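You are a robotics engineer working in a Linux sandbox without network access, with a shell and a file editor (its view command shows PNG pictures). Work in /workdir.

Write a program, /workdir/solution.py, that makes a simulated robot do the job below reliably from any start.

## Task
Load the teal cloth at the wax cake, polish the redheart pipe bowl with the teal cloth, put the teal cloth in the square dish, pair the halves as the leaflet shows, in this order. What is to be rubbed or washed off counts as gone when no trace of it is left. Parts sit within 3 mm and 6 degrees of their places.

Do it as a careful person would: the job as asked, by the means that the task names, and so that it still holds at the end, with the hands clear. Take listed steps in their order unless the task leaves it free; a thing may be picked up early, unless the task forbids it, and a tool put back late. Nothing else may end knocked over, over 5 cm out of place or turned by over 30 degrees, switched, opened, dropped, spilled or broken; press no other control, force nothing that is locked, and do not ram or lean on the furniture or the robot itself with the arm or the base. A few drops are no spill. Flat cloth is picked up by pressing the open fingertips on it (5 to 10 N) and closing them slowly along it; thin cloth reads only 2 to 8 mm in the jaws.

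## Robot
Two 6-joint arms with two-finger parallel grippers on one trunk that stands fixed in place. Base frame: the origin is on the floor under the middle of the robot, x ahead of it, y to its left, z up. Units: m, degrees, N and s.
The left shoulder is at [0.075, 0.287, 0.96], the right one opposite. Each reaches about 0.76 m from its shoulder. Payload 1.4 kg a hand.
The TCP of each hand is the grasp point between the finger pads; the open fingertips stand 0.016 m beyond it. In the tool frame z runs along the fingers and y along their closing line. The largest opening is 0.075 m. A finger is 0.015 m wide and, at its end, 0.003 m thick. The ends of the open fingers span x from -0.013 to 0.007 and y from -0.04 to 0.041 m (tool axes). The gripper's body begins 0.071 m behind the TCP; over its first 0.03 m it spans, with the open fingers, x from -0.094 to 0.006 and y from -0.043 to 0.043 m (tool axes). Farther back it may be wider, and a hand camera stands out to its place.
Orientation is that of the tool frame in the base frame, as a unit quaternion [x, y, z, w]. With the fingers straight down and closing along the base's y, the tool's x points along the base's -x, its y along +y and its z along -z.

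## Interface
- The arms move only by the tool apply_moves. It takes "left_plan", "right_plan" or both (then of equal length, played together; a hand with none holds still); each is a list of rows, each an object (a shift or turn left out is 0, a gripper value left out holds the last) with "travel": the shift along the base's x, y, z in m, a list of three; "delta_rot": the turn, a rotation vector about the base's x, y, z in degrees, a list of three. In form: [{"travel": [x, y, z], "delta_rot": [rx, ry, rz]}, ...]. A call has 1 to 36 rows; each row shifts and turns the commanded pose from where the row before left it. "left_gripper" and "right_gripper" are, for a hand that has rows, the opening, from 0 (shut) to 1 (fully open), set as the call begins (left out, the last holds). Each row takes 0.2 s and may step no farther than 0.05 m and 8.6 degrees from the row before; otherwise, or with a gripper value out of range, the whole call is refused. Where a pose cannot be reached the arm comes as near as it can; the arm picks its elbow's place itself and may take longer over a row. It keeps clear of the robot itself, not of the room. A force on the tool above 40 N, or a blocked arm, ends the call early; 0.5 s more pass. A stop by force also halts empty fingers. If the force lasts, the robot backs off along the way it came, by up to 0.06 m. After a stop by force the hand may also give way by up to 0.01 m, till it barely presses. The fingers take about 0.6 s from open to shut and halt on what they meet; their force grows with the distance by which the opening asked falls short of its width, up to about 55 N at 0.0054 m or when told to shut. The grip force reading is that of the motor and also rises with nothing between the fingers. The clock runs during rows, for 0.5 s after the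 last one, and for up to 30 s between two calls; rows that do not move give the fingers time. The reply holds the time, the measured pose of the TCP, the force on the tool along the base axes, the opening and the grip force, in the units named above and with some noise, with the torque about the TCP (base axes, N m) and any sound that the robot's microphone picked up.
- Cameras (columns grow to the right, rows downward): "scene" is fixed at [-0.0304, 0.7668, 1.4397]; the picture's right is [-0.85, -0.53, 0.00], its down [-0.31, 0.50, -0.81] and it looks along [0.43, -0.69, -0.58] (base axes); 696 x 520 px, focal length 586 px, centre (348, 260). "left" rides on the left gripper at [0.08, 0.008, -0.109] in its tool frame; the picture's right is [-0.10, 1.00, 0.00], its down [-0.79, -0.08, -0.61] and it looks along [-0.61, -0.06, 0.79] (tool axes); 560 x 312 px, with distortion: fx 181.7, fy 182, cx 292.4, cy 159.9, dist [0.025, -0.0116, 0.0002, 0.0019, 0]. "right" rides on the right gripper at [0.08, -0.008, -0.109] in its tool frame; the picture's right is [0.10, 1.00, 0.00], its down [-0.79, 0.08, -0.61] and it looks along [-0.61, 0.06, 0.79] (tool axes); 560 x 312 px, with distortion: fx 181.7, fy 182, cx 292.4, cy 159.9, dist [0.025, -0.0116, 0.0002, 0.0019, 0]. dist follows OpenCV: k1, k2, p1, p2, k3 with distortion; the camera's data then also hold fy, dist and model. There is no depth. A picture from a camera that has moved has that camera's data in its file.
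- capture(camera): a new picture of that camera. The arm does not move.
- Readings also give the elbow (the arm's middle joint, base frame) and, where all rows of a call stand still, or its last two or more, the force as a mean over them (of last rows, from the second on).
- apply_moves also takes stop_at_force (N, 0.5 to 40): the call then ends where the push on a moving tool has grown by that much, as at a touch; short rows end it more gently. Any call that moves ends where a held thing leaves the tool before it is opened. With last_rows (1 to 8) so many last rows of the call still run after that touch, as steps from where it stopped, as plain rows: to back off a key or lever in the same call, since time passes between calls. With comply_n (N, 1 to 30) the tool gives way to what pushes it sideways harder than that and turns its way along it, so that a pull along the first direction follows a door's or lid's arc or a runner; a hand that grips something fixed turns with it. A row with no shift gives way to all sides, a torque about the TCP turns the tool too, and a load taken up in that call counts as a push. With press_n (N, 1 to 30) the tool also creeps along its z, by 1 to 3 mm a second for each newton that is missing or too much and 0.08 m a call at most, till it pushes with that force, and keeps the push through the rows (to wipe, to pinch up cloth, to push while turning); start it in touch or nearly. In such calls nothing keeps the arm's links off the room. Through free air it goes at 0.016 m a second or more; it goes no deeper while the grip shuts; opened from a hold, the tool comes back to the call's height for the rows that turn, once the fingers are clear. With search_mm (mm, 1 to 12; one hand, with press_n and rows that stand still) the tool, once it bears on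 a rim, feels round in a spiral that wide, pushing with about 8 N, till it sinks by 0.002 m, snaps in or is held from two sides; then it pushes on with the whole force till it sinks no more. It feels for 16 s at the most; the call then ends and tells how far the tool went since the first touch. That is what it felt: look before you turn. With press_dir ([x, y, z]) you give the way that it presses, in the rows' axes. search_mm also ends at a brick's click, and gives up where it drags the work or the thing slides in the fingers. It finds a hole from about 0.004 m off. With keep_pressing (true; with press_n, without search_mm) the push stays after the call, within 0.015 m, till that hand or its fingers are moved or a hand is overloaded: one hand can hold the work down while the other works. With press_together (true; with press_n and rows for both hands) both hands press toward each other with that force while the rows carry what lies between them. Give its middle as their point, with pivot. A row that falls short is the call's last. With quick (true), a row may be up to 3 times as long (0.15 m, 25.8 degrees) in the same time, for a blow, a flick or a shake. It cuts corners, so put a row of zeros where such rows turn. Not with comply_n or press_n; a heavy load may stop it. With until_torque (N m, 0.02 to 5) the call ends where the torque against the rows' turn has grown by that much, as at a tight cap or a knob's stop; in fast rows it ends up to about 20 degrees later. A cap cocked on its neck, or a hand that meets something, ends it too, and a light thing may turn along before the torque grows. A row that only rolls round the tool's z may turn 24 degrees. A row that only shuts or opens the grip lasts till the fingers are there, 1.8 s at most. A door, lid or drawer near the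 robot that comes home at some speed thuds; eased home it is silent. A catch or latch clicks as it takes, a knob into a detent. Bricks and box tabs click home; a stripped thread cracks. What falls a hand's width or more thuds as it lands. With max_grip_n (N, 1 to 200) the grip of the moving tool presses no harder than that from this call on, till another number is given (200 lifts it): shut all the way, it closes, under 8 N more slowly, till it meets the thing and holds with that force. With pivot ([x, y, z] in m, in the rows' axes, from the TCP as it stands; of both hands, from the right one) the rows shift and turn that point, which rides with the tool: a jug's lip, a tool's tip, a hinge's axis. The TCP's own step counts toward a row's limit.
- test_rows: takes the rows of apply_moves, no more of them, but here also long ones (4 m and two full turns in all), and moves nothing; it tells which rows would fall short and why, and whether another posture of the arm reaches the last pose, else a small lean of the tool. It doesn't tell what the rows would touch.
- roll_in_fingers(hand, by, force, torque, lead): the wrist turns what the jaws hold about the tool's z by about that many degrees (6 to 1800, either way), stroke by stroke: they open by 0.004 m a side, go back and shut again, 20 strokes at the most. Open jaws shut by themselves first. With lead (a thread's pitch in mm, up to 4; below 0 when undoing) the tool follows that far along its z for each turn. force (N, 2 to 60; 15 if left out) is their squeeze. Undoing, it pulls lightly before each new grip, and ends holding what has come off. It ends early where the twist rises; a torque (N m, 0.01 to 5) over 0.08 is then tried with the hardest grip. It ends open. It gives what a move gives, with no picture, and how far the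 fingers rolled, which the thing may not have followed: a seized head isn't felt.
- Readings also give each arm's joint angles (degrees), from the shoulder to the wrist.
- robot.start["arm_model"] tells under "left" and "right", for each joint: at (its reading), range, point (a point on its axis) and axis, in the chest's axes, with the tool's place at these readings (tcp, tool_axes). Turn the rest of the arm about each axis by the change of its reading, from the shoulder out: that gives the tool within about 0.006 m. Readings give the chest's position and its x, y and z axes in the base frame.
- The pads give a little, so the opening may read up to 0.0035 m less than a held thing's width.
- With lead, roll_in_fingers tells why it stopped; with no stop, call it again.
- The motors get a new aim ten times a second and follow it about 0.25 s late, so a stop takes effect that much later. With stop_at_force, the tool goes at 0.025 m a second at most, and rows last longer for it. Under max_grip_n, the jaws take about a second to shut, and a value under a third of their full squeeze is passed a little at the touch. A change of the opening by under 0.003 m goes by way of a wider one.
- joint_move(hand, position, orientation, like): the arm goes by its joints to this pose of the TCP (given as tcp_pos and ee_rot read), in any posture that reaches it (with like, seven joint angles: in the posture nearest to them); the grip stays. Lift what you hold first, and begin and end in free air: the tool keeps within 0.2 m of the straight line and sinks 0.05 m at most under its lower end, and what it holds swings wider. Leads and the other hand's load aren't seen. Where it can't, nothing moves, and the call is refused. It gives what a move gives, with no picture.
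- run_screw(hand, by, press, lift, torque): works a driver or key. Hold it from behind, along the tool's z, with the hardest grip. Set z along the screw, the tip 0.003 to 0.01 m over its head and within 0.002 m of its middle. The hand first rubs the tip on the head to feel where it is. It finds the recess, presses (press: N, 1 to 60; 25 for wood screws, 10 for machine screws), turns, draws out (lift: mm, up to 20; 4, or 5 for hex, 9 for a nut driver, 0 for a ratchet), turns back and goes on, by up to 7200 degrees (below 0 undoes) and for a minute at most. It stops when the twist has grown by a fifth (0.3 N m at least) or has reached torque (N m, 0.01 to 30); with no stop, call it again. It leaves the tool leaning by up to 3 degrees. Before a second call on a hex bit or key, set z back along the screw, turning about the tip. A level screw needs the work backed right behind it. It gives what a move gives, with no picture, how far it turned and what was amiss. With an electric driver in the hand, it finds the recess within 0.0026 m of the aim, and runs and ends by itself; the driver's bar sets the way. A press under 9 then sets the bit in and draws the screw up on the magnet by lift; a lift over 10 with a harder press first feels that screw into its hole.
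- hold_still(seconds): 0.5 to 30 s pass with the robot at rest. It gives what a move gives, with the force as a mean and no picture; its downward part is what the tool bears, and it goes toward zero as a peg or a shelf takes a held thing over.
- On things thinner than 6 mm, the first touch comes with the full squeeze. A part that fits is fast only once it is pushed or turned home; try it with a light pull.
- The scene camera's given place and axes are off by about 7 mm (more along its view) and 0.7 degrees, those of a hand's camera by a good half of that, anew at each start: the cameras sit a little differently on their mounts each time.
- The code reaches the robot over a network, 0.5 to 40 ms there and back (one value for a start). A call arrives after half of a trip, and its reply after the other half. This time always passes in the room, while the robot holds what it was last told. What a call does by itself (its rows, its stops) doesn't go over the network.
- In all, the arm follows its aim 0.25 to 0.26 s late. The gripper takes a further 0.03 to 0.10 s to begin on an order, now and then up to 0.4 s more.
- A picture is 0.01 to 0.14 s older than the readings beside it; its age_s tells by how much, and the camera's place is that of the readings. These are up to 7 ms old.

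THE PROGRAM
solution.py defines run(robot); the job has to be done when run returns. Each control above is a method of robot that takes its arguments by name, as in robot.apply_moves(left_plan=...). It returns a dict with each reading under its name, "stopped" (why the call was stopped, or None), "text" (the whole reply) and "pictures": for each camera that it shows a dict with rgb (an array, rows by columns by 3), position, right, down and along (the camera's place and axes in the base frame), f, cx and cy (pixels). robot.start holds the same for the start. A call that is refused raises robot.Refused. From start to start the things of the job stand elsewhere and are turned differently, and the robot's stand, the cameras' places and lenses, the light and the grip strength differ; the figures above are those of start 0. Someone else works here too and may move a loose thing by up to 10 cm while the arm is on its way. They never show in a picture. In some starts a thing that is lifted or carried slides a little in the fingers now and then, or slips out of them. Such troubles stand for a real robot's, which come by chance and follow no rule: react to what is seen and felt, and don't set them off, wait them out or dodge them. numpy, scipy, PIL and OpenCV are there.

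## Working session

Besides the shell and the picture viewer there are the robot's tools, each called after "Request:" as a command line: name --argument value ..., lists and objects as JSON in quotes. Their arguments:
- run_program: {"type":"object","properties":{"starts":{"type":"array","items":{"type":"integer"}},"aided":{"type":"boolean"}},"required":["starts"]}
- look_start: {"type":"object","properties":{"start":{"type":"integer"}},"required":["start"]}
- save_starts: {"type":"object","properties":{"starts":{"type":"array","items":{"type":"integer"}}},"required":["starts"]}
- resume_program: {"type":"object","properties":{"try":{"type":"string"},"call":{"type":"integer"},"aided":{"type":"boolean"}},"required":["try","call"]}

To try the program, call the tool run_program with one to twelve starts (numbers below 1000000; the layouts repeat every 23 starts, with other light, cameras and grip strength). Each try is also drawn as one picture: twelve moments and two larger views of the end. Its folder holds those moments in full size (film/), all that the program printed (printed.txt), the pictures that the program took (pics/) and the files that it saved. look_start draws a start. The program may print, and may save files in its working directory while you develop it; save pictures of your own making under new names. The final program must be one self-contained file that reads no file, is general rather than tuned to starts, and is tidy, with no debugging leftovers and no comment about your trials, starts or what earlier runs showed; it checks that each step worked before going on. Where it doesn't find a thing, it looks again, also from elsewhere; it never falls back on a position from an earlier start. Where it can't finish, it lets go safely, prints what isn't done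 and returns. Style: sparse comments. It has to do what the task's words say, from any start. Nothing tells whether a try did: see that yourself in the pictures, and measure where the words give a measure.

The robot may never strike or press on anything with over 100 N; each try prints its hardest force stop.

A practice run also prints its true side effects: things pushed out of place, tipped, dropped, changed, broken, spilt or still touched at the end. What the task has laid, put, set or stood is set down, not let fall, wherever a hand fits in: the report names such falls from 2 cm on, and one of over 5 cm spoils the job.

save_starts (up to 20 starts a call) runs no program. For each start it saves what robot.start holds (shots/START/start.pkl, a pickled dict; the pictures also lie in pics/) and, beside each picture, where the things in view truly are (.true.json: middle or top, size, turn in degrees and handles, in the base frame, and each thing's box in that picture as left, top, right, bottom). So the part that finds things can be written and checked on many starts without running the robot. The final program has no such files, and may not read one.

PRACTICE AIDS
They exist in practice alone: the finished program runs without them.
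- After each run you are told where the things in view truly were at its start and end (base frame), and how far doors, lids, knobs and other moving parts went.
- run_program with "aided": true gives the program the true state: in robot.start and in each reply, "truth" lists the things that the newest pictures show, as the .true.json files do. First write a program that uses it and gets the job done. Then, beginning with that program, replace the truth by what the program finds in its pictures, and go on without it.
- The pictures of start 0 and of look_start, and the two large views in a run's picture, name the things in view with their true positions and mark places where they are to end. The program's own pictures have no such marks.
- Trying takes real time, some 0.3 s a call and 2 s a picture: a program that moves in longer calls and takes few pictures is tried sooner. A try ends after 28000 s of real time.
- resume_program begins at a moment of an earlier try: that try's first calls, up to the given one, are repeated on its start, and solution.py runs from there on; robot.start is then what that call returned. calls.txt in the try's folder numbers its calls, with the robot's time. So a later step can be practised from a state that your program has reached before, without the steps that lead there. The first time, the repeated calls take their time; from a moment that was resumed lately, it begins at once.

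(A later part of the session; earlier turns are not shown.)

```bash
cd /workdir && cat src/d_arms.py
```

```text
from c_view import *

# Degrees by which a joint's command leads its link on the way down and up, and half the play between motor and link.
LAG = np.array([[-0.68, -1.2, -1.35, -1.4, -1.05, -1.1], [0.63, 1., 1.1, 1.15, 1.05, 1.1]])
PLAY = np.array([0.21, 0.06, 0.05, 0.04, 0.12, 0.12])
STIFFNESS = np.radians([80., 80., 80., 10., 10., 10.])
OPEN, CRUISE = 0.075, 0.072
# With the elbow straighter than this, the arm steers badly and its force reading soars.
BENT = 44


class Trouble(Exception):
    """A step did not go as planned."""


class Calibration:
    """Kalman filter for where the hands truly are, in a frame that is pinned to the rack.

    Its state: the robot's x, y and heading, then for each arm six joint offsets and a twist that holds only locally.
    """
    LOCAL = spread(1.3, 0.35)

    def __init__(self):
        arm = block_diag(np.diag([1., 1.2, 1.5, 2.5, 2.5, 3.]) ** 2, self.LOCAL)
        self.x, self.P = np.zeros(27), block_diag(np.diag([0.012, 0.012, 0.7]) ** 2, arm, arm)
        self.last = {1: np.zeros(6), -1: np.zeros(6)}

    @staticmethod
    def block(side):
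        return (slice(3, 9), slice(9, 15)) if side > 0 else (slice(15, 21), slice(21, 27))

    @staticmethod
    def base(x):
        return pose(rz(x[..., 2]), x[..., :3] * (1, 1, 0))

    @staticmethod
    def sag(q):
        return np.sin(np.radians(q)) * (0, 0.5, 0, 0, 0, 0)

    def tool(self, side, q, x=None):
        x = self.x if x is None else x
        offsets, local = self.block(side)
        return nudged(self.base(x) @ fk(side, q + self.sag(q) + x[..., offsets]), x[..., local])

    def joints(self, side, T):
        offsets, local = self.block(side)
        q = ik(side, inv(self.base(self.x)) @ nudged(T, -self.x[local])) - self.x[offsets]
        return q - self.sag(q)

    def advance(self, side, q):
        local = self.block(side)[1]
        keep = np.ones(27)
        keep[local] = kept = 0.85 * np.exp(-norm(q - self.last[side]) / 40)
        self.x, self.P = self.x * keep, self.P * np.outer(keep, keep)
        self.P[local, local] += (1 - kept ** 2) * self.LOCAL
        self.last[side] = q

    def shake(self, side):
        """After a touch the links may lie anywhere in their play."""
        local = self.block(side)[1]
        self.P[local, local] += self.LOCAL

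    def expect(self, side, q, mount):
        """The camera's pose, its covariance and how it depends on the state."""
        T = self.tool(side, q) @ mount
        J = between(T, self.tool(side, q, self.x + 1e-4 * np.eye(27)) @ mount).T * 1e4
        return T, J @ self.P @ J.T + spread(0.02, 0.005), J

    def learn(self, side, q, mount, T, cov):
        _, S, J = self.expect(side, q, mount)
        K = self.P @ J.T @ inv(S)
        for _ in range(3):
            self.x = self.x + K @ between(self.tool(side, q) @ mount, T)
        self.P = self.P - K @ (S - cov) @ K.T


class Arm:
    """Rows shift the commanded pose, so that is tracked here, along with the friction and play of the joints."""

    def __init__(self, robot, name, calibration, arms):
        self.robot, self.name, self.side, self.calibration, self.arms = robot, name, SIDE[name], calibration, arms
        self.q = None
        self.read(robot.start)
        self.command, self.learnt = fk(self.side, self.q), np.zeros((2, 6))
        self.mount = inv(self.command) @ View(robot.start['pictures'][name]).T
        self.held, self.steadying, self.astray = None, False, False

    def read(self, reply):
        self.gap = reply[self.name + '_finger_gap']
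        self.force = np.array(reply[self.name + '_contact_force'])
        j, s = reply[self.name + '_joint angles'], self.side
        q = np.array([-s * j[0], j[1], j[3], j[4], s * (j[5] - 90), s * j[6]])
        # The pose is read more finely than the joints are.
        T = pose(Rotation.from_quat(reply[self.name + '_ee_rot']).as_matrix(), reply[self.name + '_tcp_pos'])
        weight = np.array([5e3, 5e3, 5e3, 14, 14, 14])
        J = np.vstack([between(fk(s, q), fk(s, q + 0.01 * np.eye(6))).T * 100 * weight[:, None], np.eye(6) * 25])
        motor = q + np.linalg.lstsq(J, np.r_[between(fk(s, q), T) * weight, np.zeros(6)], rcond=None)[0]
        self.q = motor if self.q is None else np.clip(self.q, motor - PLAY, motor + PLAY)

    @property
    def T(self):
        return self.calibration.tool(self.side, self.q)

    def joints(self, T):
        return self.calibration.joints(self.side, T)

    def lag(self, q):
        """The shoulder's friction grows with its load."""
        return LAG + self.learnt + np.outer((-1.3, 1.2), np.eye(6)[1]) * np.sin(np.radians(q[1]))

    def last_turn(self, commands):
        """Where each link last turns round on its way through these commands."""
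        link, turned, way = self.q, self.q, np.zeros(6)
        for command in commands:
            step = np.clip(link, *(command - self.lag(link)[::-1])) - link
            turned = np.where(step * way < 0, link, turned)
            link, way = link + step, np.where(step != 0, step, way)
        return turned

    def call(self, control, **arguments):
        try:
            reply = getattr(self.robot, control)(**arguments)
        except self.robot.Refused as refusal:
            raise Trouble(f'a move of the {self.name} arm was refused: {refusal}')
        for arm in self.arms:
            arm.read(reply)
            if reply['stopped']:
                arm.command, arm.astray = fk(arm.side, arm.q), True
        if reply['stopped']:
            raise Trouble(f'the {self.name} arm was stopped: {reply["stopped"]}')
        return reply

    def send(self, joints=(), rest=0, opening=None, **options):
        """Commands these joint angles, one a row."""
        joints = np.clip(np.reshape(joints, (-1, 6)), Q_LOW - 4, Q_HIGH + 4)
        poses, rows = [self.command] + list(fk(self.side, joints)), []
        for A, B in zip(poses, poses[1:]):
            step = between(A, B)
            n = int(max(1, np.ceil(norm(step[:3]) / 0.049), np.ceil(norm(step[3:]) / 8.5)))
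            rows += [{'travel': (step[:3] / n).tolist(), 'delta_rot': (step[3:] / n).tolist()}] * n
        rows += [{}] * rest
        if opening is not None:
            options[self.name + '_gripper'] = float(np.clip(opening / OPEN, 0, 1))
        turned = self.last_turn(joints)
        for i in range(0, len(rows), 36):
            self.q = turned
            reply = self.call('apply_moves', **{self.name + '_plan': rows[i:i + 36]}, **options)
            if 'out of reach' in reply['text'] or 'short' in reply['text']:
                self.jump(self.q)
                raise Trouble(f'the {self.name} arm fell short of its path')
        self.command = poses[-1]

    def jump(self, q):
        """A move by joints, which sets the commanded pose outright."""
        T = fk(self.side, q)
        self.astray = False
        self.call('joint_move', hand=self.name, position=T[:3, 3].tolist(), orientation=Rotation.from_matrix(T[:3, :3]).as_quat().tolist())
        self.command = T

    def follow(self, path, touching=False, **options):
        """Leads each joint by its friction, so that the links follow the path."""
        path = np.reshape(path, (-1, 6))
        if not np.isfinite(path).all():
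            raise Trouble(f'the {self.name} arm cannot reach that far')
        q, turned, command = self.q, self.q, ik(self.side, self.command)
        way, commands = np.zeros(6, int), []
        for goal in path:
            moves = np.abs(goal - q) > 0.05
            turned = np.where(moves & (np.sign(goal - q) != way), q, turned)
            way = np.where(moves, np.sign(goal - q), way).astype(int)
            lag = self.lag(goal)[(way > 0) * 1, range(6)]
            if not commands and len(path) > 1:
                commands.append(np.where(moves, q + lag - 0.25 * way, command))
            command, q = np.where(moves, goal + lag, command), np.where(moves, goal, q)
            commands.append(command)
        self.send(commands, **options)
        if touching:
            self.calibration.shake(self.side)
        elif self.q[2] > BENT and np.abs(np.clip(self.q, *(command - self.lag(self.q)[::-1])) - self.q).max() > 1.8:
            self.astray = True
        for j in np.flatnonzero((np.abs(q - turned) > 0.8) & (not touching)):
            self.learnt[int(way[j] > 0), j] += 0.2 * np.clip(q[j] - self.q[j], -1, 1)
        self.learnt = np.clip(self.learnt, -0.9, 0.9)

    def line(self, goal, step, start=None):
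        """Joint angles along a straight line, easing off at the end."""
        start = self.T if start is None else start
        way = between(start, goal)
        n = int(max(1, np.ceil(norm(way[:3]) / step), np.ceil(norm(way[3:]) / 7)))
        s = np.arange(1, n + 1) / n
        if norm(way[:3]) > 0.006 * n:
            s = np.r_[s[:-1], 1 - 0.4 / n, 1 - 0.12 / n, 1]
        return self.joints(blend(start, goal, s))

    def go(self, goal, step=0.03, **options):
        self.follow(self.line(self.within_reach(goal), step), rest=1, **options)

    def lowest(self, T):
        """Height over the table of the lowest point of the hand and its load."""
        balls = hand_balls(self.gap, self.side)
        low = (apply(T, balls[:, :3])[..., 2] - balls[:, 3]).min(-1)
        if self.held:
            low = np.minimum(low, apply(T @ self.held.T, self.held.shape.points)[..., 2].min(-1))
        return low - TABLE

    def within_reach(self, T, aloft=False):
        """The pose, or the nearest one that leans the hand farther out. With a load or aloft, the elbow is kept bent."""
        point = self.held.T[:3, 3] if self.held else TIP
        outward = rz(np.degrees(np.arctan2(T[1, 3] - 0.3 * self.side, T[0, 3] - 0.06)))[:, 1]
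        axis = T[:3, 1] * np.sign(T[:3, 1] @ outward) if abs(T[:3, 1] @ outward) > 0.5 else outward
        leans = np.arange(0, 20, 0.25)
        leaned = nudged(T @ shift(*point), np.outer(leans, np.r_[0, 0, 0, -axis])) @ shift(*-point)
        q = self.joints(leaned)
        worth = np.minimum(q[:, 2], BENT if aloft or self.held else 0) - 4.5 * np.maximum(leans - 5, 0)
        return leaned[np.where(joint_room(q) >= 0, worth, -np.inf).argmax()]

    def rise(self, height, step=0.02):
        if self.lowest(self.T) < height - 0.008:
            self.go(self.within_reach(shift(z=height - self.lowest(self.T)) @ self.T, True), step)

    def travel(self, goal, height=CRUISE, **options):
        """Up, across by the joints with the hand kept above the things, and down to the goal."""
        self.rise(height)
        if self.astray:
            trace('RESYNC', self.name)  # dev
            self.jump(self.q)
        goal = self.within_reach(goal, True)
        above = self.within_reach(shift(z=max(0, height - self.lowest(goal))) @ goal, True)
        way = self.joints(above) - self.q
        if not np.isfinite(way).all():
            raise Trouble(f'the {self.name} arm cannot reach that far')
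        n = int(np.ceil(np.abs(way * (1.3, 1, 0.8, 0.7, 0.7, 0.6)).max() / (4.5 if self.held else 7)))
        s = np.r_[0.4 / n, np.arange(1, n) / n, 1 - 0.45 / n, 1 - 0.12 / n, 1]
        path = self.q + s[:, None] * way
        T = self.calibration.tool(self.side, path)
        lift = np.clip(height - self.lowest(T), 0, 0.4 * np.minimum(s, 1 - s))
        raised = self.joints(pose(p=np.outer(lift, UP)) @ T)
        swung = path + np.outer(np.degrees(lift / 0.5), (0, -1, 0, 1, 0, 0))
        path = np.where(((joint_room(raised) > -2) & (raised[:, 2] > BENT - 1))[:, None], raised, swung)
        if above[2, 3] > goal[2, 3] + 0.002:
            path = np.vstack([path, self.line(goal, 0.012, above)])
        self.follow(path, **options)

    def relax(self, **options):
        """Takes the push off the joints without moving them."""
        self.send(self.q + self.lag(self.q).mean(0), **options)

    def grip(self, opening, force=200):
        self.send(rest=6 if opening == 0 else 3, opening=opening, max_grip_n=force)

    def lean(self, q, force, point):
        """The joint angles to aim at so that a point of the tool pushes with a force."""
        P = apply(fk(self.side, q + 0.01 * np.eye(7, 6, -1)), [point])[:, 0]
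        return q + (P[1:] - P[0]) @ force / np.radians(0.01) / STIFFNESS

    def miss(self, goal, point, q=None):
        here = self.calibration.tool(self.side, self.q if q is None else q)
        return between(here @ shift(*point), goal @ shift(*point))

    def correction(self, goal, point, within, free):
        """Joint angles that bring a point of the tool nearest to where the goal has it."""
        q = self.q.copy()
        for _ in range(2):
            miss = self.miss(goal, point, q)
            J = ((miss - self.miss(goal, point, q + 0.01 * np.eye(6))) * 100 / within).T[:, free]
            q[free] += np.linalg.solve(J.T @ J + 0.03 * np.eye(len(free)), J.T @ (miss / within))
        return q

    def settle(self, goal, point, mm, deg, tries=4):
        """Small steps onto the goal, which tells how many it took. Joints that move in big jerks are the last resort."""
        goal, within = self.within_reach(goal), np.sqrt(np.diag(spread(mm, deg)))
        for step in range(tries):
            if np.abs(self.miss(goal, point) / within).max() < 1:
                return step
            for free in ([4, 5], [1, 4, 5], [0, 4, 5], [0, 1, 4, 5], [0, 1, 3, 4, 5], [0, 1, 2, 3, 4, 5]):
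                q = self.correction(goal, point, within, free)
                if np.abs(self.miss(goal, point, q) / within).max() < 0.8:
                    break
            self.follow(q, rest=1)
        return tries
```

```bash
cd /workdir && cat src/e_world.py
```

```text
from d_arms import *

FLAT = spread((1, 1, 0.02), (0.02, 0.02, 0.8))
PARTS = [f'{wood} {kind}' for kind in ('bowl', 'stem') for wood in WOODS]


def describe(name):
    words = name.split()
    return SHAPES[words[-1]], WOODS.get(words[0], 'wood')


def likeness(view, body, blockers=()):
    """Shares of the body's outline that are in view, that have its colour, and of its surroundings that do not."""
    if view.depth(body.middle) < 0.04:
        return 0., 0., 0.
    pieces, others = body.pieces(), [b for b in blockers if b is not body]
    uv = view.project(np.vstack(pieces))
    if any(b.shape is SHAPES['rack'] and off_rack(b, body) == 0 for b in others):
        pieces = [np.maximum(P, (-9, -9, TABLE + RACK_TOP)) for P in pieces]
    nearer = [p for b in others if b.shape is not SHAPES['rack'] and b.middle[2] > body.middle[2] - 0.012
              and view.depth(b.middle) < view.depth(body.middle) for p in b.pieces()]
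    alike = [p for b in others if b.material == body.material for p in b.pieces()]
    shown = ~view.hidden & ~view.cover(nearer, 1)
    whole = cv2.erode(view.cover(pieces[:1]).astype(np.uint8), np.ones((2, 2))) > 0
    inside, around = whole & shown, view.cover(pieces, 4) & ~view.cover(pieces + alike, 1) & shown
    if inside.sum() < 12:
        return 0., 0., 0.
    image = view.maps[body.material]
    return (inside.sum() / whole.sum() * view.shows(uv, -1, False).mean(), image[inside].mean(),
            1 - image[around].sum() / (around.sum() + 10))


def off_rack(rack, body):
    return norm(np.maximum(np.abs(apply(inv(rack.T), body.middle)[:2] + (0.005, 0)) - (0.042, 0.165), 0))


def merit(view, body, blockers=(), expected=False):
    """From 0 to 1, how surely the picture shows the body as fitted. Where it was expected, good edges are enough."""
    shown, fill, apart = likeness(view, body, blockers)
    colour = max(ramp(fill, 0.25, 0.8) * ramp(apart, 0.2, 0.85), expected * 0.85 * ramp(body.support, 0.5, 0.72))
    return body.support * colour * ramp(shown, 0.15, 0.6) * (body.seen > 12)


def vantage(view, body):
    """How fit a view is to judge a thing: near enough, and not too flat."""
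    sight = view.T[:3, 3] - body.middle
    return ramp(norm(sight), 0.68, 0.3) * ramp(sight[2] / norm(sight), 0.1, 0.36) * (view.depth(body.middle) > 0.04)


def snugness(view, part, rack):
    """How well a held part fits by its cross edges, which alone move when it slides in the fingers."""
    X, target, normal, _, trust = match(view, part, (), 1.8)
    across = np.abs(normal[:, 1]) > 0.7
    if across.sum() < 5:
        return 0.
    _, fill, apart = likeness(view, part, [rack])
    miss = pulls(view, part, X, target, normal)[1]
    return (trust / (1 + (miss / 1.1) ** 4))[across].mean() * (1 + ramp(fill, 0.4, 0.85)) * (1 + ramp(apart, 0.5, 0.9)) / 4


def slide(view, body, image, reach):
    """Shifts a body over the table to where its outline covers most of its colour, and gives that score."""
    uv = view.project(apply(body.T, body.shape.points))
    low = np.floor(uv.min(0)).astype(int) - 3
    size = np.ceil(uv.max(0)).astype(int) + 4 - low
    if size.max() > 220:
        return -1.
    inside = np.zeros(size[::-1], np.uint8)
    cv2.fillConvexPoly(inside, cv2.convexHull(np.rint((uv - low) * 16).astype(np.int32)), 255, cv2.LINE_AA, 4)
    inside = cv2.erode(inside, np.ones((2, 2)), anchor=(0, 0)).astype(np.float32) / 255
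    template = 1.5 * inside - 0.5 * cv2.dilate(inside, np.ones((5, 5)))
    patch = cv2.warpAffine(image, np.float32([[1, 0, reach - low[0]], [0, 1, reach - low[1]]]), tuple((size + 2 * reach).tolist()))
    _, score, _, at = cv2.minMaxLoc(cv2.matchTemplate(patch, template, cv2.TM_CCORR))
    middle = body.middle
    body.T = shift(*(view.on_level(view.project(middle) + np.array(at) - reach, middle[2]) - middle)) @ body.T
    return score


def locate(view, name, seed, blockers, rest=np.eye(4)):
    """The best fit of a thing that lies on the table near a pixel, turned any way."""
    shape, material = describe(name)
    taken = view.hidden | view.cover([p for b in blockers for p in b.pieces()])
    image = np.where(taken, -0.05, view.maps[material] - 0.45).astype(np.float32)
    middle = apply(rest, shape.middle)
    at = view.on_level(seed, TABLE + middle[2])
    reach = int(np.clip(0.014 * view.f[0] / max(view.depth(at), 0.05), 4, 22))
    bodies = [Body(shape, on_table(*at[:2], yaw) @ shift(*-middle[:2]) @ rest, 36 * FLAT, material) for yaw in range(0, 360, 10)]
    scores = np.array([slide(view, b, image, reach) for b in bodies])
    peaks = np.flatnonzero((scores >= np.roll(scores, 1)) & (scores >= np.roll(scores, -1)) & (scores > 0.6 * scores.max()))
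    peaks = peaks[np.argsort(-scores[peaks])[:3]]
    best = None
    for k in sorted(set(peaks) | set((peaks[:2] + 18) % 36)):
        body = bodies[k]
        slide(view, body, image, 3)
        fit(view, [body], None, blockers, (3, 2, 1.6))
        body.merit = merit(view, body, blockers) * (ramp(likeness(view, body, blockers)[2], 0.6, 0.85) if name == 'wax' else 1)
        if best is None or body.merit > best.merit:
            best = body
    return best


def find_rack(view, sway):
    """The rack is a long strip of wood with a rail along its far side."""
    shape, first = SHAPES['rack'], view.T
    image = np.pad(cv2.GaussianBlur(np.where(view.hidden, 0.4, view.maps['wood']).astype(np.float32), (0, 0), 2), 1)
    weight = np.repeat([1., -1.], [len(shape.probes), len(shape.around)])
    grid = np.stack(np.meshgrid(np.arange(0.4, 0.78, 0.012), np.arange(-0.35, 0.42, 0.012), np.arange(-24, 25, 4)), -1).reshape(-1, 3)
    scores = []
    for some in np.array_split(grid, 20):
        uv = view.project(apply(on_table(*some.T), np.vstack([shape.probes, shape.around])))
        u, v = np.moveaxis(np.clip(np.rint(uv) + 1, 0, view.size + 1).astype(int), -1, 0)
        scores.append(image[v, u] @ weight)
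    fits = []
    for place in grid[np.argsort(-np.concatenate(scores))[:8]]:
        view.T, rack = first, Body(shape, on_table(*place), 900 * FLAT, 'wood')
        fit(view, [rack], sway, (), (6, 4, 3, 2, 1.6))
        rack.merit = rack.support * ramp(rack.seen, 60, 200) * ramp(likeness(view, rack)[1], 0.2, 0.55)
        fits.append(rack)
    view.T = first
    return max(fits, key=lambda b: b.merit)


class Things(dict):
    def __missing__(self, name):
        raise Trouble(f'the {name} is lost from sight')


class World:
    """What is known about the things on the table, kept up to date from the hand cameras."""
    CELLS = np.stack(np.meshgrid(np.arange(0.15, 0.9, 0.01), np.arange(-0.6, 0.75, 0.01), TABLE), -1).reshape(-1, 3)

    def __init__(self, robot):
        self.robot, self.calibration, self.arms = robot, Calibration(), []
        self.arms += [Arm(robot, name, self.calibration, self.arms) for name in SIDE]
        self.left, self.right = self.arms
        self.rack = Body(SHAPES['rack'], on_table(0.6, 0.05), material='wood')
        self.things, self.last_seen, self.mishaps = Things(), {}, []
        self.bare, self.covered = np.zeros((2, len(self.CELLS)))

    def other(self, arm):
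        return self.right if arm is self.left else self.left

    def bodies(self):
        return [self.rack] + list(self.things.values())

    def picture(self, arm):
        return View(self.robot.capture(camera=arm.name)['pictures'][arm.name])

    def find_mount(self, arm):
        """Finds the camera's place on the hand from the outline of the open fingers."""
        view = self.picture(arm)
        edges = hand_outline(arm.gap, arm.side)
        on = np.vstack([edges[:, 0] + s * (edges[:, 1] - edges[:, 0]) for s in (0.1, 0.3, 0.5, 0.7, 0.9)])
        out = np.tile(edges[:, 2], (5, 1)) * 0.0015
        dark = ramp(np.log(view.rgb.max(2) + 6), 4.7, 4.1)
        hand = Body(Shape([], [[a, b, (1, 0, 0), (1, 0, 0)] for a, b, _ in edges]), np.eye(4))
        for seed in range(4):
            view.T = arm.mount
            home_in(view, [(dark, np.vstack([on - out, on + out]), np.repeat([1., -1.], len(on)))], spread(4.5, 0.2), seed)
            fit(view, [hand], spread(5, 0.25), (), (4, 3, 2, 2), [arm.mount])
            if hand.support > 0.8:
                arm.mount = view.T
                return True
        return False

    def hide_arm(self, view, arm):
        links = np.array(chain(arm.side, arm.q)[1])
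        balls = [(*(a + s * (b - a)), 0.05) for a, b in zip(links, links[1:]) for s in np.linspace(0, 1, 7)]
        hand = hand_balls(arm.gap, arm.side)
        balls = np.vstack([balls, np.column_stack([apply(arm.T, hand[:, :3]), hand[:, 3] + 0.006])])
        corners = np.vstack([ring(1.1, 8), ring(1.1, 8)[:, [0, 2, 1]], ring(1.1, 8)[:, [2, 0, 1]]])
        view.hidden |= view.cover([b[:3] + b[3] * corners for b in balls if view.depth(b[:3]) > b[3] + 0.02])

    def overview(self, picture):
        """The rack as the scene camera shows it past the arms."""
        view = View(picture)
        for arm in self.arms:
            self.hide_arm(view, arm)
        view.read_colours()
        return find_rack(view, spread(7, 0.6))

    def look(self, arm, focus=()):
        """Takes a picture, and corrects the hand's pose and the things by it. Those in focus may have moved."""
        view = self.picture(arm)
        self.calibration.advance(arm.side, arm.q)
        expected, sway, _ = self.calibration.expect(arm.side, arm.q, arm.mount)
        view.T = expected
        view.hidden = view.cover([apply(arm.T, piece) for piece in hand_pieces(arm.gap)], 2)
        self.hide_arm(view, self.other(arm))
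        view.read_colours()
        view.hidden |= cv2.dilate((view.maps['teal'] > 0.6).astype(np.uint8), np.ones((3, 3))) > 0
        if arm.held and arm.held.shape.solids:
            if arm.held.name in focus:
                self.check_held(view, arm)
            view.hidden |= view.cover(arm.held.moved(arm.T @ arm.held.T).pieces(), 3)
        view.fresh = set()
        doubt = np.sqrt(np.trace(sway[:3, :3])) / 0.2 * view.f[0] + np.radians(np.sqrt(np.trace(sway[3:, 3:]))) * view.f[0]
        best = (0., expected, {}, None)
        for attempt in range(8 if doubt > 14 else 3):
            view.T = expected
            if doubt > 7 or attempt:
                self.align(view, sway * 1.5 + spread(2, 0.5), attempt)
            best = max(best, self.fit_all(view, expected, sway, focus), key=lambda fitted: fitted[0] + 0.03 * (fitted is best))
            if best[0] > 0.78 or attempt and best[0] > 0.7:
                break
        view.score, view.T, fits, cov = best
        if view.score > (0.65 if doubt > 10 else 0.4):
            self.calibration.learn(arm.side, arm.q, arm.mount, view.T, cov)
        else:
            view.T, fits = expected, {}
        view.rack = fits.pop('rack', None) is not None
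        view.sure = doubt < 14 or view.rack
        if view.sure:
            self.review(view, fits, focus)
        snap(self, view, arm)  # dev
        return view

    def in_view(self, view, body):
        P = apply(body.T, body.shape.probes)
        return (view.shows(view.project(P)) & (view.depth(P) > 0.04)).mean()

    def align(self, view, cov, seed):
        shape = self.rack.shape
        probes = [(view.maps['wood'], apply(self.rack.T, np.vstack([shape.probes, shape.around])),
                   np.repeat([1., -1.], [len(shape.probes), len(shape.around)]))]
        probes += [(view.maps[b.material], apply(b.T, b.shape.probes), np.full(len(b.shape.probes), 0.5))
                   for b in self.things.values() if b.shape.solids and self.in_view(view, b) > 0.5]
        home_in(view, probes, cov, seed)

    def fit_all(self, view, expected, sway, focus):
        """Fits the camera and the things in view, and again without those that disagree."""
        start, known = view.T, dict(self.things, rack=self.rack)
        weights = {n: len(edge_points(view, b, known.values())[0]) for n, b in known.items()
                   if b.shape.solids and self.in_view(view, b) > (0.1 if n == 'rack' else 0.25)}
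        weights = {n: w * (1 if n == 'rack' else known[n].trust) for n, w in weights.items() if w > (60 if n == 'rack' else 20)}
        names = list(weights)
        for _ in range(3):
            view.T = start
            fits = {n: self.rack.moved() if n == 'rack' else self.things[n].moved(cov=self.looseness(n, n in focus)) for n in names}
            blockers = [b for n, b in [('rack', self.rack), *self.things.items()] if n not in fits] + list(fits.values())
            cov = fit(view, list(fits.values()), sway, blockers, (4, 2.5, 1.8), [expected])
            for n, b in fits.items():
                b.merit = b.support * (b.seen > 60) if n == 'rack' else merit(view, b, blockers, True)
            agree = [n for n, b in fits.items() if b.merit > (0.6 if n == 'rack' else 0.45)]
            if agree == names:
                break
            names = agree
        surprise = between(expected, view.T) @ inv(sway) @ between(expected, view.T)
        score = sum(weights[n] * fits[n].support for n in names) / (sum(weights.values()) + 1e-6) * ramp(surprise, 150, 50)
        return score, view.T, {n: fits[n] for n in names}, cov

    def looseness(self, name, doubted):
        body = self.things[name]
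        if body.middle[2] > TABLE + 0.021:
            return spread(1.5, 2) if doubted else spread(0.3, 0.5)
        return body.cov + FLAT * (16 if doubted else 1.5)

    def review(self, view, fits, focus):
        """Keeps what fitted, and searches the picture for things that are unknown or have gone from their place."""
        for name, body in list(self.things.items()):
            if name in fits:
                fits[name].trust = max(body.trust, fits[name].merit * vantage(view, body))
                self.things[name] = fits[name]
                view.fresh.add(name)
            elif body.shape.solids and vantage(view, body) > 0.5:
                shown, fill, _ = likeness(view, body, self.bodies())
                if shown > 0.6:
                    body.trust *= 0.3 if fill < 0.4 else 0.8
        held = [a.held.name for a in self.arms if a.held]
        doubted = {n for n in focus if n not in fits or fits[n].merit < 0.75}
        doubted |= {n for n in ['wax'] + PARTS if n not in self.things or self.things[n].trust < 0.65}
        for material in WOODS.values():
            kinds = [n for n in ['wax'] + PARTS if describe(n)[1] == material and n not in held]
            if doubted & set(kinds):
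                self.search(view, material, kinds, doubted)
        if 'cloth' not in held:
            self.find_cloth(view)
        if 'dish' in doubted or 'dish' not in self.things or self.things['dish'].trust < 0.65:
            self.find_dish(view)
        self.note_bare(view)
        self.last_seen.update({name: self.things[name].middle for name in view.fresh & set(self.things)})

    def blobs(self, view, material, sure):
        """Patches of a material on the table that no known thing explains, each with its size against a bowl's."""
        free = ~view.hidden & ~view.cover([p for b in sure for p in b.pieces()], 2)
        mask = cv2.morphologyEx(((view.maps[material] > 0.5) & free).astype(np.uint8), cv2.MORPH_OPEN, np.ones((3, 3)))
        count, labels, stats, centres = cv2.connectedComponentsWithStats(mask)
        for k in range(1, count):
            at = view.on_level(centres[k], TABLE + 0.012)
            usual = Body(SHAPES['bowl'], on_table(*at[:2], 45))
            if stats[k, 4] > 25 and 0.17 < at[0] < 0.88 and -0.58 < at[1] < 0.62 and vantage(view, usual) > 0.2:
                blob = (labels == k).astype(np.uint8)
                around = (cv2.dilate(blob, np.ones((11, 11))) > cv2.dilate(blob, np.ones((5, 5)))) & free
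                if around.sum() > 10 and view.maps['table'][around].mean() > 0.4:
                    yield centres[k], stats[k, 4] / max(view.cover(usual.pieces()).sum(), 1)

    def search(self, view, material, kinds, doubted):
        sure = [self.rack] + [b for n, b in self.things.items() if n not in doubted and b.trust > 0.5]
        for seed, size in self.blobs(view, material, sure):
            found = {n: locate(view, n, seed, sure) for n in kinds if (1.2 < size < 5 if n == 'wax' else 0.2 < size < 1.9)}
            found = {n: b for n, b in found.items() if b and b.merit > 0.5 and off_rack(self.rack, b) > 0.005}
            if not found:
                continue
            name = max(found, key=lambda n: found[n].merit + 0.05 * (n in doubted))
            body = found[name]
            body.trust = body.merit * vantage(view, body)
            rivals = {n: b for n, b in self.things.items() if n == name or b.shape.solids and norm((b.middle - body.middle)[:2]) < 0.024}
            if all(body.merit > b.merit + 0.03 if n in view.fresh else body.trust > b.trust for n, b in rivals.items()):
                for n in rivals:
                    del self.things[n]
                self.things[name] = body
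                view.fresh = view.fresh - set(rivals) | {name}

    def from_above(self, view, image, height, step=0.002):
        """The picture laid flat on a level, and the place of each of its cells."""
        P = np.stack(np.meshgrid(np.arange(0.13, 0.72, step), np.arange(-0.56, 0.45, step), TABLE + height), -1)[:, :, 0]
        uv = view.project(P)
        shown = view.shows(uv) & (view.depth(P) > 0.04) & (norm(P - view.T[:3, 3]) < 0.5)
        return view.sample(image, uv), shown, P

    def find_cloth(self, view):
        known = self.things.get('cloth')
        if known:
            uv = view.project(apply(known.T, known.shape.probes))
            bare = view.shows(uv) & (view.depth(known.middle) > 0.05) & (view.sample(view.maps['table'], uv) > 0.5)
            known.trust *= 0.3 if bare.mean() > 0.6 else 1
        teal, shown, P = self.from_above(view, view.maps['teal'], 0.004)
        count, labels, stats, _ = cv2.connectedComponentsWithStats((teal > 0.5).astype(np.uint8))
        if count > 1 and 300 < stats[1:, 4].max() < 4000:
            blob = labels == 1 + stats[1:, 4].argmax()
            (x, y), size, angle = cv2.minAreaRect(P[blob][:, :2].astype(np.float32))
            edge = ndimage.binary_dilation(blob, iterations=9) & ~ndimage.binary_dilation(blob, iterations=5)
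            cloth = Body(SHAPES['cloth'], on_table(x, y, angle + 90 * (size[0] > size[1])), material='teal')
            cloth.patch, cloth.trust = P[blob], shown[edge].mean() * ramp(norm(cloth.middle - view.T[:3, 3]), 0.7, 0.35)
            if known is None or cloth.trust > min(0.8, known.trust):
                self.things['cloth'] = cloth
                view.fresh.add('cloth')

    def find_dish(self, view):
        """The dish is a bright rim of known size: all four sides must stand out from the table."""
        known = self.things.get('dish')
        if known and self.in_view(view, known) > 0.3:
            dish = known.moved(cov=16 * FLAT)
            fit(view, [dish], None, (), (4, 3, 2))
            if dish.support > 0.7 and dish.seen > 30 and known.trust > 0.6:
                dish.trust, self.things['dish'] = known.trust, dish
                view.fresh.add('dish')
                return
            known.trust *= 0.4 if dish.support < 0.35 and dish.seen > 40 else 1
        light, shown, P = self.from_above(view, np.ascontiguousarray(view.tint[..., 2]), 0.016)
        plain, _, _ = self.from_above(view, ramp(norm(view.tint[..., :2]), 0.2, 0.12), 0.016)
        teal, _, _ = self.from_above(view, view.maps['teal'], 0.016)
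        plain = cv2.blur(np.maximum(plain * shown, cv2.dilate(teal, np.ones((5, 5)))), (35, 35))
        step = [cv2.GaussianBlur(cv2.Sobel(light, cv2.CV_32F, 1 - k, k) / 8, (0, 0), 1.) * shown for k in (0, 1)]
        best, place = 0., None
        for yaw in range(0, 180, 5):
            R, sides = rz(yaw)[:2, :2], []
            for out, half, span in (((1, 0), 31, 19), ((-1, 0), 31, 19), ((0, 1), 26, 24), ((0, -1), 26, 24)):
                n = R @ out
                kernel = np.zeros((81, 81), np.float32)
                ends = [tuple(np.rint(40 + n * half + s * span * np.array([-n[1], n[0]])).astype(int).tolist()) for s in (1, -1)]
                cv2.line(kernel, *ends, 1.)
                fall = np.clip(-(step[0] * np.float32(n[0]) + step[1] * np.float32(n[1])), -0.06, 0.06)
                sides.append(cv2.dilate(cv2.filter2D(fall, -1, kernel / kernel.sum()), np.ones((3, 3))))
            score = (np.min(sides, 0) + np.mean(sides, 0)) / 0.12 * ramp(plain, 0.6, 0.85)
            if score.max() > best:
                best, place = score.max(), on_table(*P.reshape(-1, 3)[score.argmax(), :2], yaw)
        if best > 0.35:
            dish = Body(SHAPES['dish'], place, 16 * FLAT)
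            fit(view, [dish], None, (), (3, 2))
            dish.merit = dish.trust = dish.support * ramp(best, 0.2, 0.6)
            if dish.trust > 0.4 and (known is None or dish.trust > min(known.trust, 0.6)):
                self.things['dish'] = dish
                view.fresh.add('dish')

    def note_bare(self, view):
        """Counts, for each patch of the table, the pictures that show it bare and those that show something unknown."""
        uv = view.project(self.CELLS)
        u, v = np.clip(np.rint(uv), 0, view.size - 1).astype(int).T
        known = view.cover([p for b in self.bodies() for p in b.pieces()], 3)
        shown = view.shows(uv) & ~known[v, u] & (view.depth(self.CELLS) > 0.04) & (norm(self.CELLS - view.T[:3, 3]) < 0.55)
        table = view.maps['table'][v, u] > 0.3
        self.bare += shown & table
        self.covered += shown & ~table

    def check_held(self, view, arm):
        """Keeps the part's pose in the fingers unless the picture clearly shows that it has slid."""
        held, R = arm.held, block_diag(arm.T[:3, :3], arm.T[:3, :3])

        def refit(T, mm, deg, reaches):
            part = held.moved(T, R @ spread((mm, 0.3, mm), (0.5, deg, 0.5)) @ R.T)
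            fit(view, [part], None, (), reaches)
            part.merit = snugness(view, part, self.rack)
            return part

        part = refit(arm.T @ held.T, 0.4, 0.4, (2, 1.6))
        if part.merit < 0.6:
            slid = [refit(shift(z=-drop / 1000) @ arm.T @ pose(ry(pitch)) @ held.T, 1.5, 2, (3, 2))
                    for drop in (-3, 0, 3, 6, 9, 13, 18) for pitch in (0, -10, 10, -22, 22)]
            other = max(slid, key=lambda b: b.merit - 8 * norm(b.middle - part.middle) - 0.005 * norm(between(b.T, part.T)[3:]))
            if other.merit > 1.5 * part.merit + 0.07:
                trace('SLID', between(held.T, inv(arm.T) @ other.T), part.merit, other.merit)  # dev
                held.T = inv(arm.T) @ other.T

    def home(self, name):
        wood, kind = name.split()
        return self.rack.T @ POCKETS[wood] @ (SEAT if kind == 'stem' else np.eye(4))

    def examine(self, view, name):
        """Fits a part that should be in the rack, lying flat on its seat or askew. Tells whether it is in its place."""
        home, others = self.home(name), [self.rack] + [b for n, b in self.things.items() if n != name]
        R = block_diag(home[:3, :3], home[:3, :3])

        def refit(x, y, z, pitch, cov, doubt):
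            part = Body(describe(name)[0], home @ pose(ry(pitch), np.array([x, y, z]) / 1000), R @ cov @ R.T, describe(name)[1])
            fit(view, [part], None, others, (3, 2, 1.6))
            part.merit = merit(view, part, others, True)
            return part.merit - doubt, part

        if 'stem' in name:
            flat, shifts = spread((2, 1.5, 0.25), (0.3, 0.3, 2.5)), ((-5, 0), (-10, 0), (0, 4), (0, -4))
            askew = [(x, y, z, pitch) for y in (-3, 0, 3) for x, z, pitch in ((3, 6, -8), (8, 7, -14), (14, 9, -15))]
        else:
            flat, shifts = spread((0.7, 0.7, 0.3), (0.4, 0.4, 1.2)), ()
            askew = [(x, y, z, pitch) for y in (-3, 0, 3) for x, z, pitch in ((-4, 3, 6), (-10, 3.5, 7), (0, 5, 0))]
        fits = [refit(0, 0, 0, 0, flat, 0)]
        if fits[0][0] < 0.8:
            fits += [refit(x, y, 0, 0, flat, 0.06) for x, y in shifts] + [refit(*a, spread(2, 4), 0.12) for a in askew]
        part = max(fits, key=lambda f: f[0])[1]
        off = between(np.eye(4), inv(home) @ part.T)
        trace('examine', name, off, part.merit, fits[0][0], true(name))  # dev
        if part.merit < 0.5:
            return False
        part.trust, self.things[name] = max(part.merit, 0.7), part
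        return norm(np.r_[min(off[0], off[0] / 2), off[1:3]]) < 0.0026 and norm(off[3:]) < 5
```

```bash
cd /workdir && cat src/f_plan.py
```

```text
from e_world import *

PAD = np.array([(0.007, 0, -0.05), (0.007, 0, 0.016), (-0.008, 0, 0.016), (-0.013, 0, 0.01), (-0.03, 0, -0.012)])
PICK_GAP, RACK_GAP, DIP = 0.052, 0.038, 6
LEAFLET = (shift(0.07) @ pose(ry(18)) @ shift(0.02, 0, 0.14), np.array([0.02, 0.2, 0.14]))
PLATFORM = (shift(0, 0, 0.84), np.array([0.19, 0.5, 0.1]))


Grasp = namedtuple('Grasp', 'T gap width cost')
Leg = namedtuple('Leg', 'arm grasp place last cost')


def grasp(kind, azimuth, tilt, back=0., up=0., aside=0., gap=PICK_GAP, on_studs=False):
    """The tool's pose on a part: low on its sides and as near its middle as the studs allow, or on its ends or studs."""
    R = aim(azimuth, tilt)
    edge = np.vstack([np.linspace(a, b, 25) for a, b in zip(PAD, PAD[1:])]) @ R.T
    z = (0.0035 if kind == 'stem' else 0.009) + up - edge[:, 2].min()
    cost = 250 * back + 250 * up + 0.05 * max(-tilt, 0) + 150 * (PICK_GAP - gap)
    if azimuth % 180:
        return Grasp(pose(R, (0, -(R @ (0, 0, 0.009))[1] - back * R[1, 2], z)), gap + LENGTH - WIDTH - 0.004, LENGTH, cost + 2)
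    if on_studs:
        return Grasp(pose(R, STUD[kind] - R @ (0.002, 0, 0.011) + (0, aside, 0.001)), gap + 0.008, WIDTH + 0.008, cost + 8)
    places = np.arange(-0.05, 0.02, 0.0005)
    free = norm(edge + np.outer(places, (1, 0, 0))[:, None] + (0, 0, z) - STUD[kind]).min(1) > STUD_RADIUS + 0.004
    x = min(places[free.argmin() - 1] - 0.001, -(R @ TIP)[0])
    return Grasp(pose(R, (x - back, aside, z)), gap, WIDTH, cost)


def plain_grasps(kind):
    return [grasp(kind, a, t) for a in (0, 180) for t in (-12, -4, 4, 12, 20, 27, 33, 38, 42, 45, 48, 50, 52)]


def awkward_grasps(kind):
    """For parts that lie far out or close beside something."""
    ways = [dict(back=b, up=u) for b in (0, 0.006, 0.012) for u in (0, 0.004, 0.009) if kind == 'bowl' or b < 0.01 and u < 0.005]
    ways += [dict(on_studs=True)]
    openings = [{}, dict(gap=0.04)] + [dict(gap=0.038, aside=y) for y in (-0.0035, 0.0035)]
    return [grasp(kind, a, t, **way, **opening) for a in ((0, 180, 90, -90) if kind == 'bowl' else (0, 180))
            for t in (4, 20, 27, 33, 38, 42, 45, 48, 51, 54, 56, 58) for way in ways for opening in openings]


GRASPS = {kind: (plain_grasps(kind), awkward_grasps(kind)) for kind in STUD}


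def tips_at(R, point):
    return pose(R, point) @ shift(*-TIP)


def box_distance(P, T, half):
    return norm(np.maximum(np.abs(apply(inv(T), P)) - half, 0))


class Planner:
    """Chooses hands and grasps, and places on the table where a part is put down to be taken anew."""

    def __init__(self, world, skip=()):
        self.world = world
        bodies = [world.rack] + [b for n, b in world.things.items() if n not in skip]
        self.boxes = [(b.T @ T, half) for b in bodies for T, half in b.shape.boxes] + [PLATFORM]
        self.foreign = cKDTree(np.vstack([world.CELLS[world.covered > world.bare, :2], [(9, 9)]]))

    def crowding(self, T, balls):
        """A cost that grows as the hand nears things; those only guessed at are never ruled out."""
        P, radius = apply(T, balls[..., :3]), balls[..., 3]
        height = P[..., 2] - radius - TABLE
        sure = np.where(radius > 0.01, 2.5 * height, 1.)
        guessed = box_distance(P, self.world.rack.T @ LEAFLET[0], LEAFLET[1]) - radius
        low = (height < 0.065) | (P[..., 0] < 0.23)
        sure[low] = np.minimum(sure[low], np.min([box_distance(P[low], *b) for b in self.boxes], 0) - radius[low])
        low = height < 0.04
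        beside = self.foreign.query(P[low][:, :2], distance_upper_bound=0.06)[0] - radius[low]
        guessed[low] = np.minimum(guessed[low], np.maximum(beside, height[low] - 0.028))
        sure, guessed = sure.min(-1), guessed.min(-1)
        return np.where(sure > -0.0015, 7 * ramp(sure, 0.014, 0) ** 2 + 12 * ramp(sure, 0.004, -0.0015)
                        + 16 * ramp(guessed, 0.01, -0.012) ** 2, np.inf)

    def cost(self, arm, T, gaps):
        """The cost of tool poses, each with its opening."""
        q = arm.joints(T)
        room = joint_room(q)
        cost, fine = np.full(room.shape, np.inf), room > 0
        if fine.any():
            gaps, index = np.unique(np.broadcast_to(gaps, room.shape)[fine], return_inverse=True)
            balls = np.array([hand_balls(gap, arm.side) for gap in gaps])[index]
            cost[fine] = 5 * ramp(room[fine], 22, 0) ** 2 + 2.5 * ramp(q[fine][:, 2], BENT + 14, BENT - 10) + self.crowding(T[fine], balls)
        return cost

    def costs(self, grasps, places, gap=None):
        """For each place of a part, the cost of each hand with each grasp."""
        T = np.reshape(places, (-1, 1, 4, 4)) @ np.array([g.T for g in grasps])
        return np.hstack([self.cost(arm, T, gap or [g.gap for g in grasps]) + (np.inf if arm.held else 0) for arm in self.world.arms])

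    def pick_costs(self, grasps, start):
        """As costs, but shy of the poses that have failed before."""
        T, cost = start @ np.array([g.T for g in grasps]), self.costs(grasps, start).reshape(2, -1)
        for arm, failed in self.world.mishaps:
            apart = between(T, failed)
            cost[self.world.arms.index(arm)] += 6 * ramp(norm(apart[:, :3]), 0.015, 0.005) * ramp(norm(apart[:, 3:]), 9, 2)
        return cost + [g.cost for g in grasps]

    def free_room(self, P):
        """How far points on the table lie from anything but bare table."""
        world = self.world
        unknown = cKDTree(world.CELLS[world.covered >= world.bare, :2])
        return np.min([box_distance(P, *b) for b in self.boxes] + [unknown.query(P[:, :2])[0] + 0.015], 0)

    def spots(self, count=14):
        P = self.world.CELLS
        P = P[(P[:, 0] > 0.265) & (P[:, 0] < 0.54) & (P[:, 1] > -0.36) & (P[:, 1] < 0.42)]
        room = self.free_room(P)
        worth, chosen = np.where(room > 0.04, np.minimum(room, 0.075) - 0.06 * np.abs(P[:, 1]), -1), []
        while len(chosen) < count and worth.max() > 0:
            chosen.append(worth.argmax())
            worth[norm(P - P[chosen[-1]]) < 0.055] = -1
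        return P[chosen], 3 * ramp(room[chosen], 0.07, 0.04)

    def staging(self):
        P, cost = self.spots()
        yaws = np.arange(0, 360, 15)
        return on_table(P[:, :1], P[:, 1:2], yaws).reshape(-1, 4, 4), np.repeat(cost, len(yaws))

    def route(self, kind, start, goals, goal_costs):
        """The first leg of the cheapest way to any goal, which goal_costs prices for given grasps."""
        grasps, awkward = GRASPS[kind]
        cost = self.pick_costs(awkward, start).min(0)
        grasps = grasps + [awkward[k] for k in np.argsort(cost)[:14] if np.isfinite(cost[k])]
        leg = 10 + np.tile([g.cost for g in grasps], 2)
        first = 10 + self.pick_costs(grasps, start).ravel()
        places, table = goals, goal_costs(grasps)
        ahead = table.min(0)
        if (first + ahead).min() > 20 + ahead.min():
            stages, extra = self.staging()
            middle, places = self.costs(grasps, stages), np.concatenate([goals, stages])
            for _ in range(3):
                table = np.vstack([table[:len(goals)], middle + (extra + (middle + leg + ahead).min(1))[:, None]])
                ahead = table.min(0)
        k = (first + ahead).argmin()
        best = table[:, k].argmin()
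        return Leg(self.world.arms[k // len(grasps)], grasps[k % len(grasps)], places[best], best < len(goals), (first + ahead)[k])

    def route_home(self, kind, start, home):
        """A stem may come down slightly nose-up where the arm is too short otherwise."""
        def prices(grasps):
            if kind == 'stem':
                costs = [self.costs(grasps, home @ pose(ry(-a), (0, 0, 0.0004 * a)), RACK_GAP) + 0.8 * a for a in (0, 3, 6, 9)]
            else:
                costs = [np.maximum(*[self.costs(grasps, home @ T, RACK_GAP) for T in (np.eye(4), pose(ry(DIP), (-0.004, 0, 0.006)))])]
            return np.where(np.tile([g.width == WIDTH for g in grasps], 2), np.min(costs, 0), np.inf)
        return self.route(kind, start, home[None], prices)

    def drag(self, part, grasps):
        """A hand, its pose with the shut tips on top of a part, and a shift that brings the part nearer to a grasp."""
        solid, corners = part.shape.solids[0], np.vstack(part.pieces())
        ways = np.vstack([ring(length, 16) for length in (0.03, 0.055, 0.08)])
        swept = corners + np.linspace(0, 1, 9)[:, None, None, None] * ways[:, None]
        room = np.min([box_distance(swept, *b) for b in self.boxes], 0).min(-1)
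        ways = ways[(room[1:] > np.minimum(room[0], 0.007)).all(0)]
        if not len(ways):
            raise Trouble('a part is hemmed in')
        reach = np.min([norm((part.middle + ways)[:, :2] - (0.06, 0.3 * side)) for side in (1, -1)], 0)
        worth = np.minimum(self.costs(grasps, pose(p=ways) @ part.T).min(1), 20) + 100 * np.maximum(reach, 0.62) + 30 * norm(ways)
        worth += 150 * (corners[:, 2].max() - TABLE - 0.02) * np.abs(ways @ part.T[:3, 1]) / norm(ways)

        along = np.array([-0.017, 0.004, 0.012] if len(part.shape.edges) > 12 else [-0.013, -0.006, 0.002, 0.01])
        points = apply(part.T, part.shape.middle + np.outer(along, (1, 0, 0)))
        planes = solid.planes @ inv(part.T)
        planes = planes[planes[:, 2] > 0.2]
        points[:, 2] = (-(points[:, :2] @ planes[:, :2].T + planes[:, 3]) / planes[:, 2]).min(1)
        veer, tilt, roll = np.meshgrid((-20, -8, 0, 8, 20), (10, 25, 38, 46, 52, 57, 62, 67), np.arange(-105, 106, 15))
        options = []
        for arm in (arm for arm in self.world.arms if not arm.held):
            azimuth = np.degrees(np.arctan2(part.middle[1] - 0.3 * arm.side, part.middle[0] - 0.06))
            R = (aim(azimuth + veer, tilt) @ rz(roll)).reshape(-1, 3, 3)
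            T = tips_at(R, points[:, None] + 0.003 * UP).reshape(-1, 4, 4)
            balls = hand_balls(0, arm.side)[8:]
            own = (solid.distance(apply(inv(part.T) @ T, balls[:, :3])) - balls[:, 3]).min(1)
            cost = self.cost(arm, T, 0) + 20 * ramp(own, 0.002, -0.002) + np.outer(1 + 0 * along, 0.03 * np.abs(roll) + 0.05 * tilt).ravel()
            cost += 100 * norm(apply(T, [TIP])[:, 0, :2] - part.middle[:2])
            for k in np.argsort(cost)[:8]:
                total = cost[k] + worth + np.maximum(*[self.cost(arm, pose(p=s * ways) @ T[k], 0) for s in (0.5, 1)])
                options.append((total.min(), arm, inv(part.T) @ T[k], ways[total.argmin()]))
        best = min(options, key=lambda option: option[0])
        if not np.isfinite(best[0]):
            raise Trouble('a part is out of reach')
        return best[1:]
```

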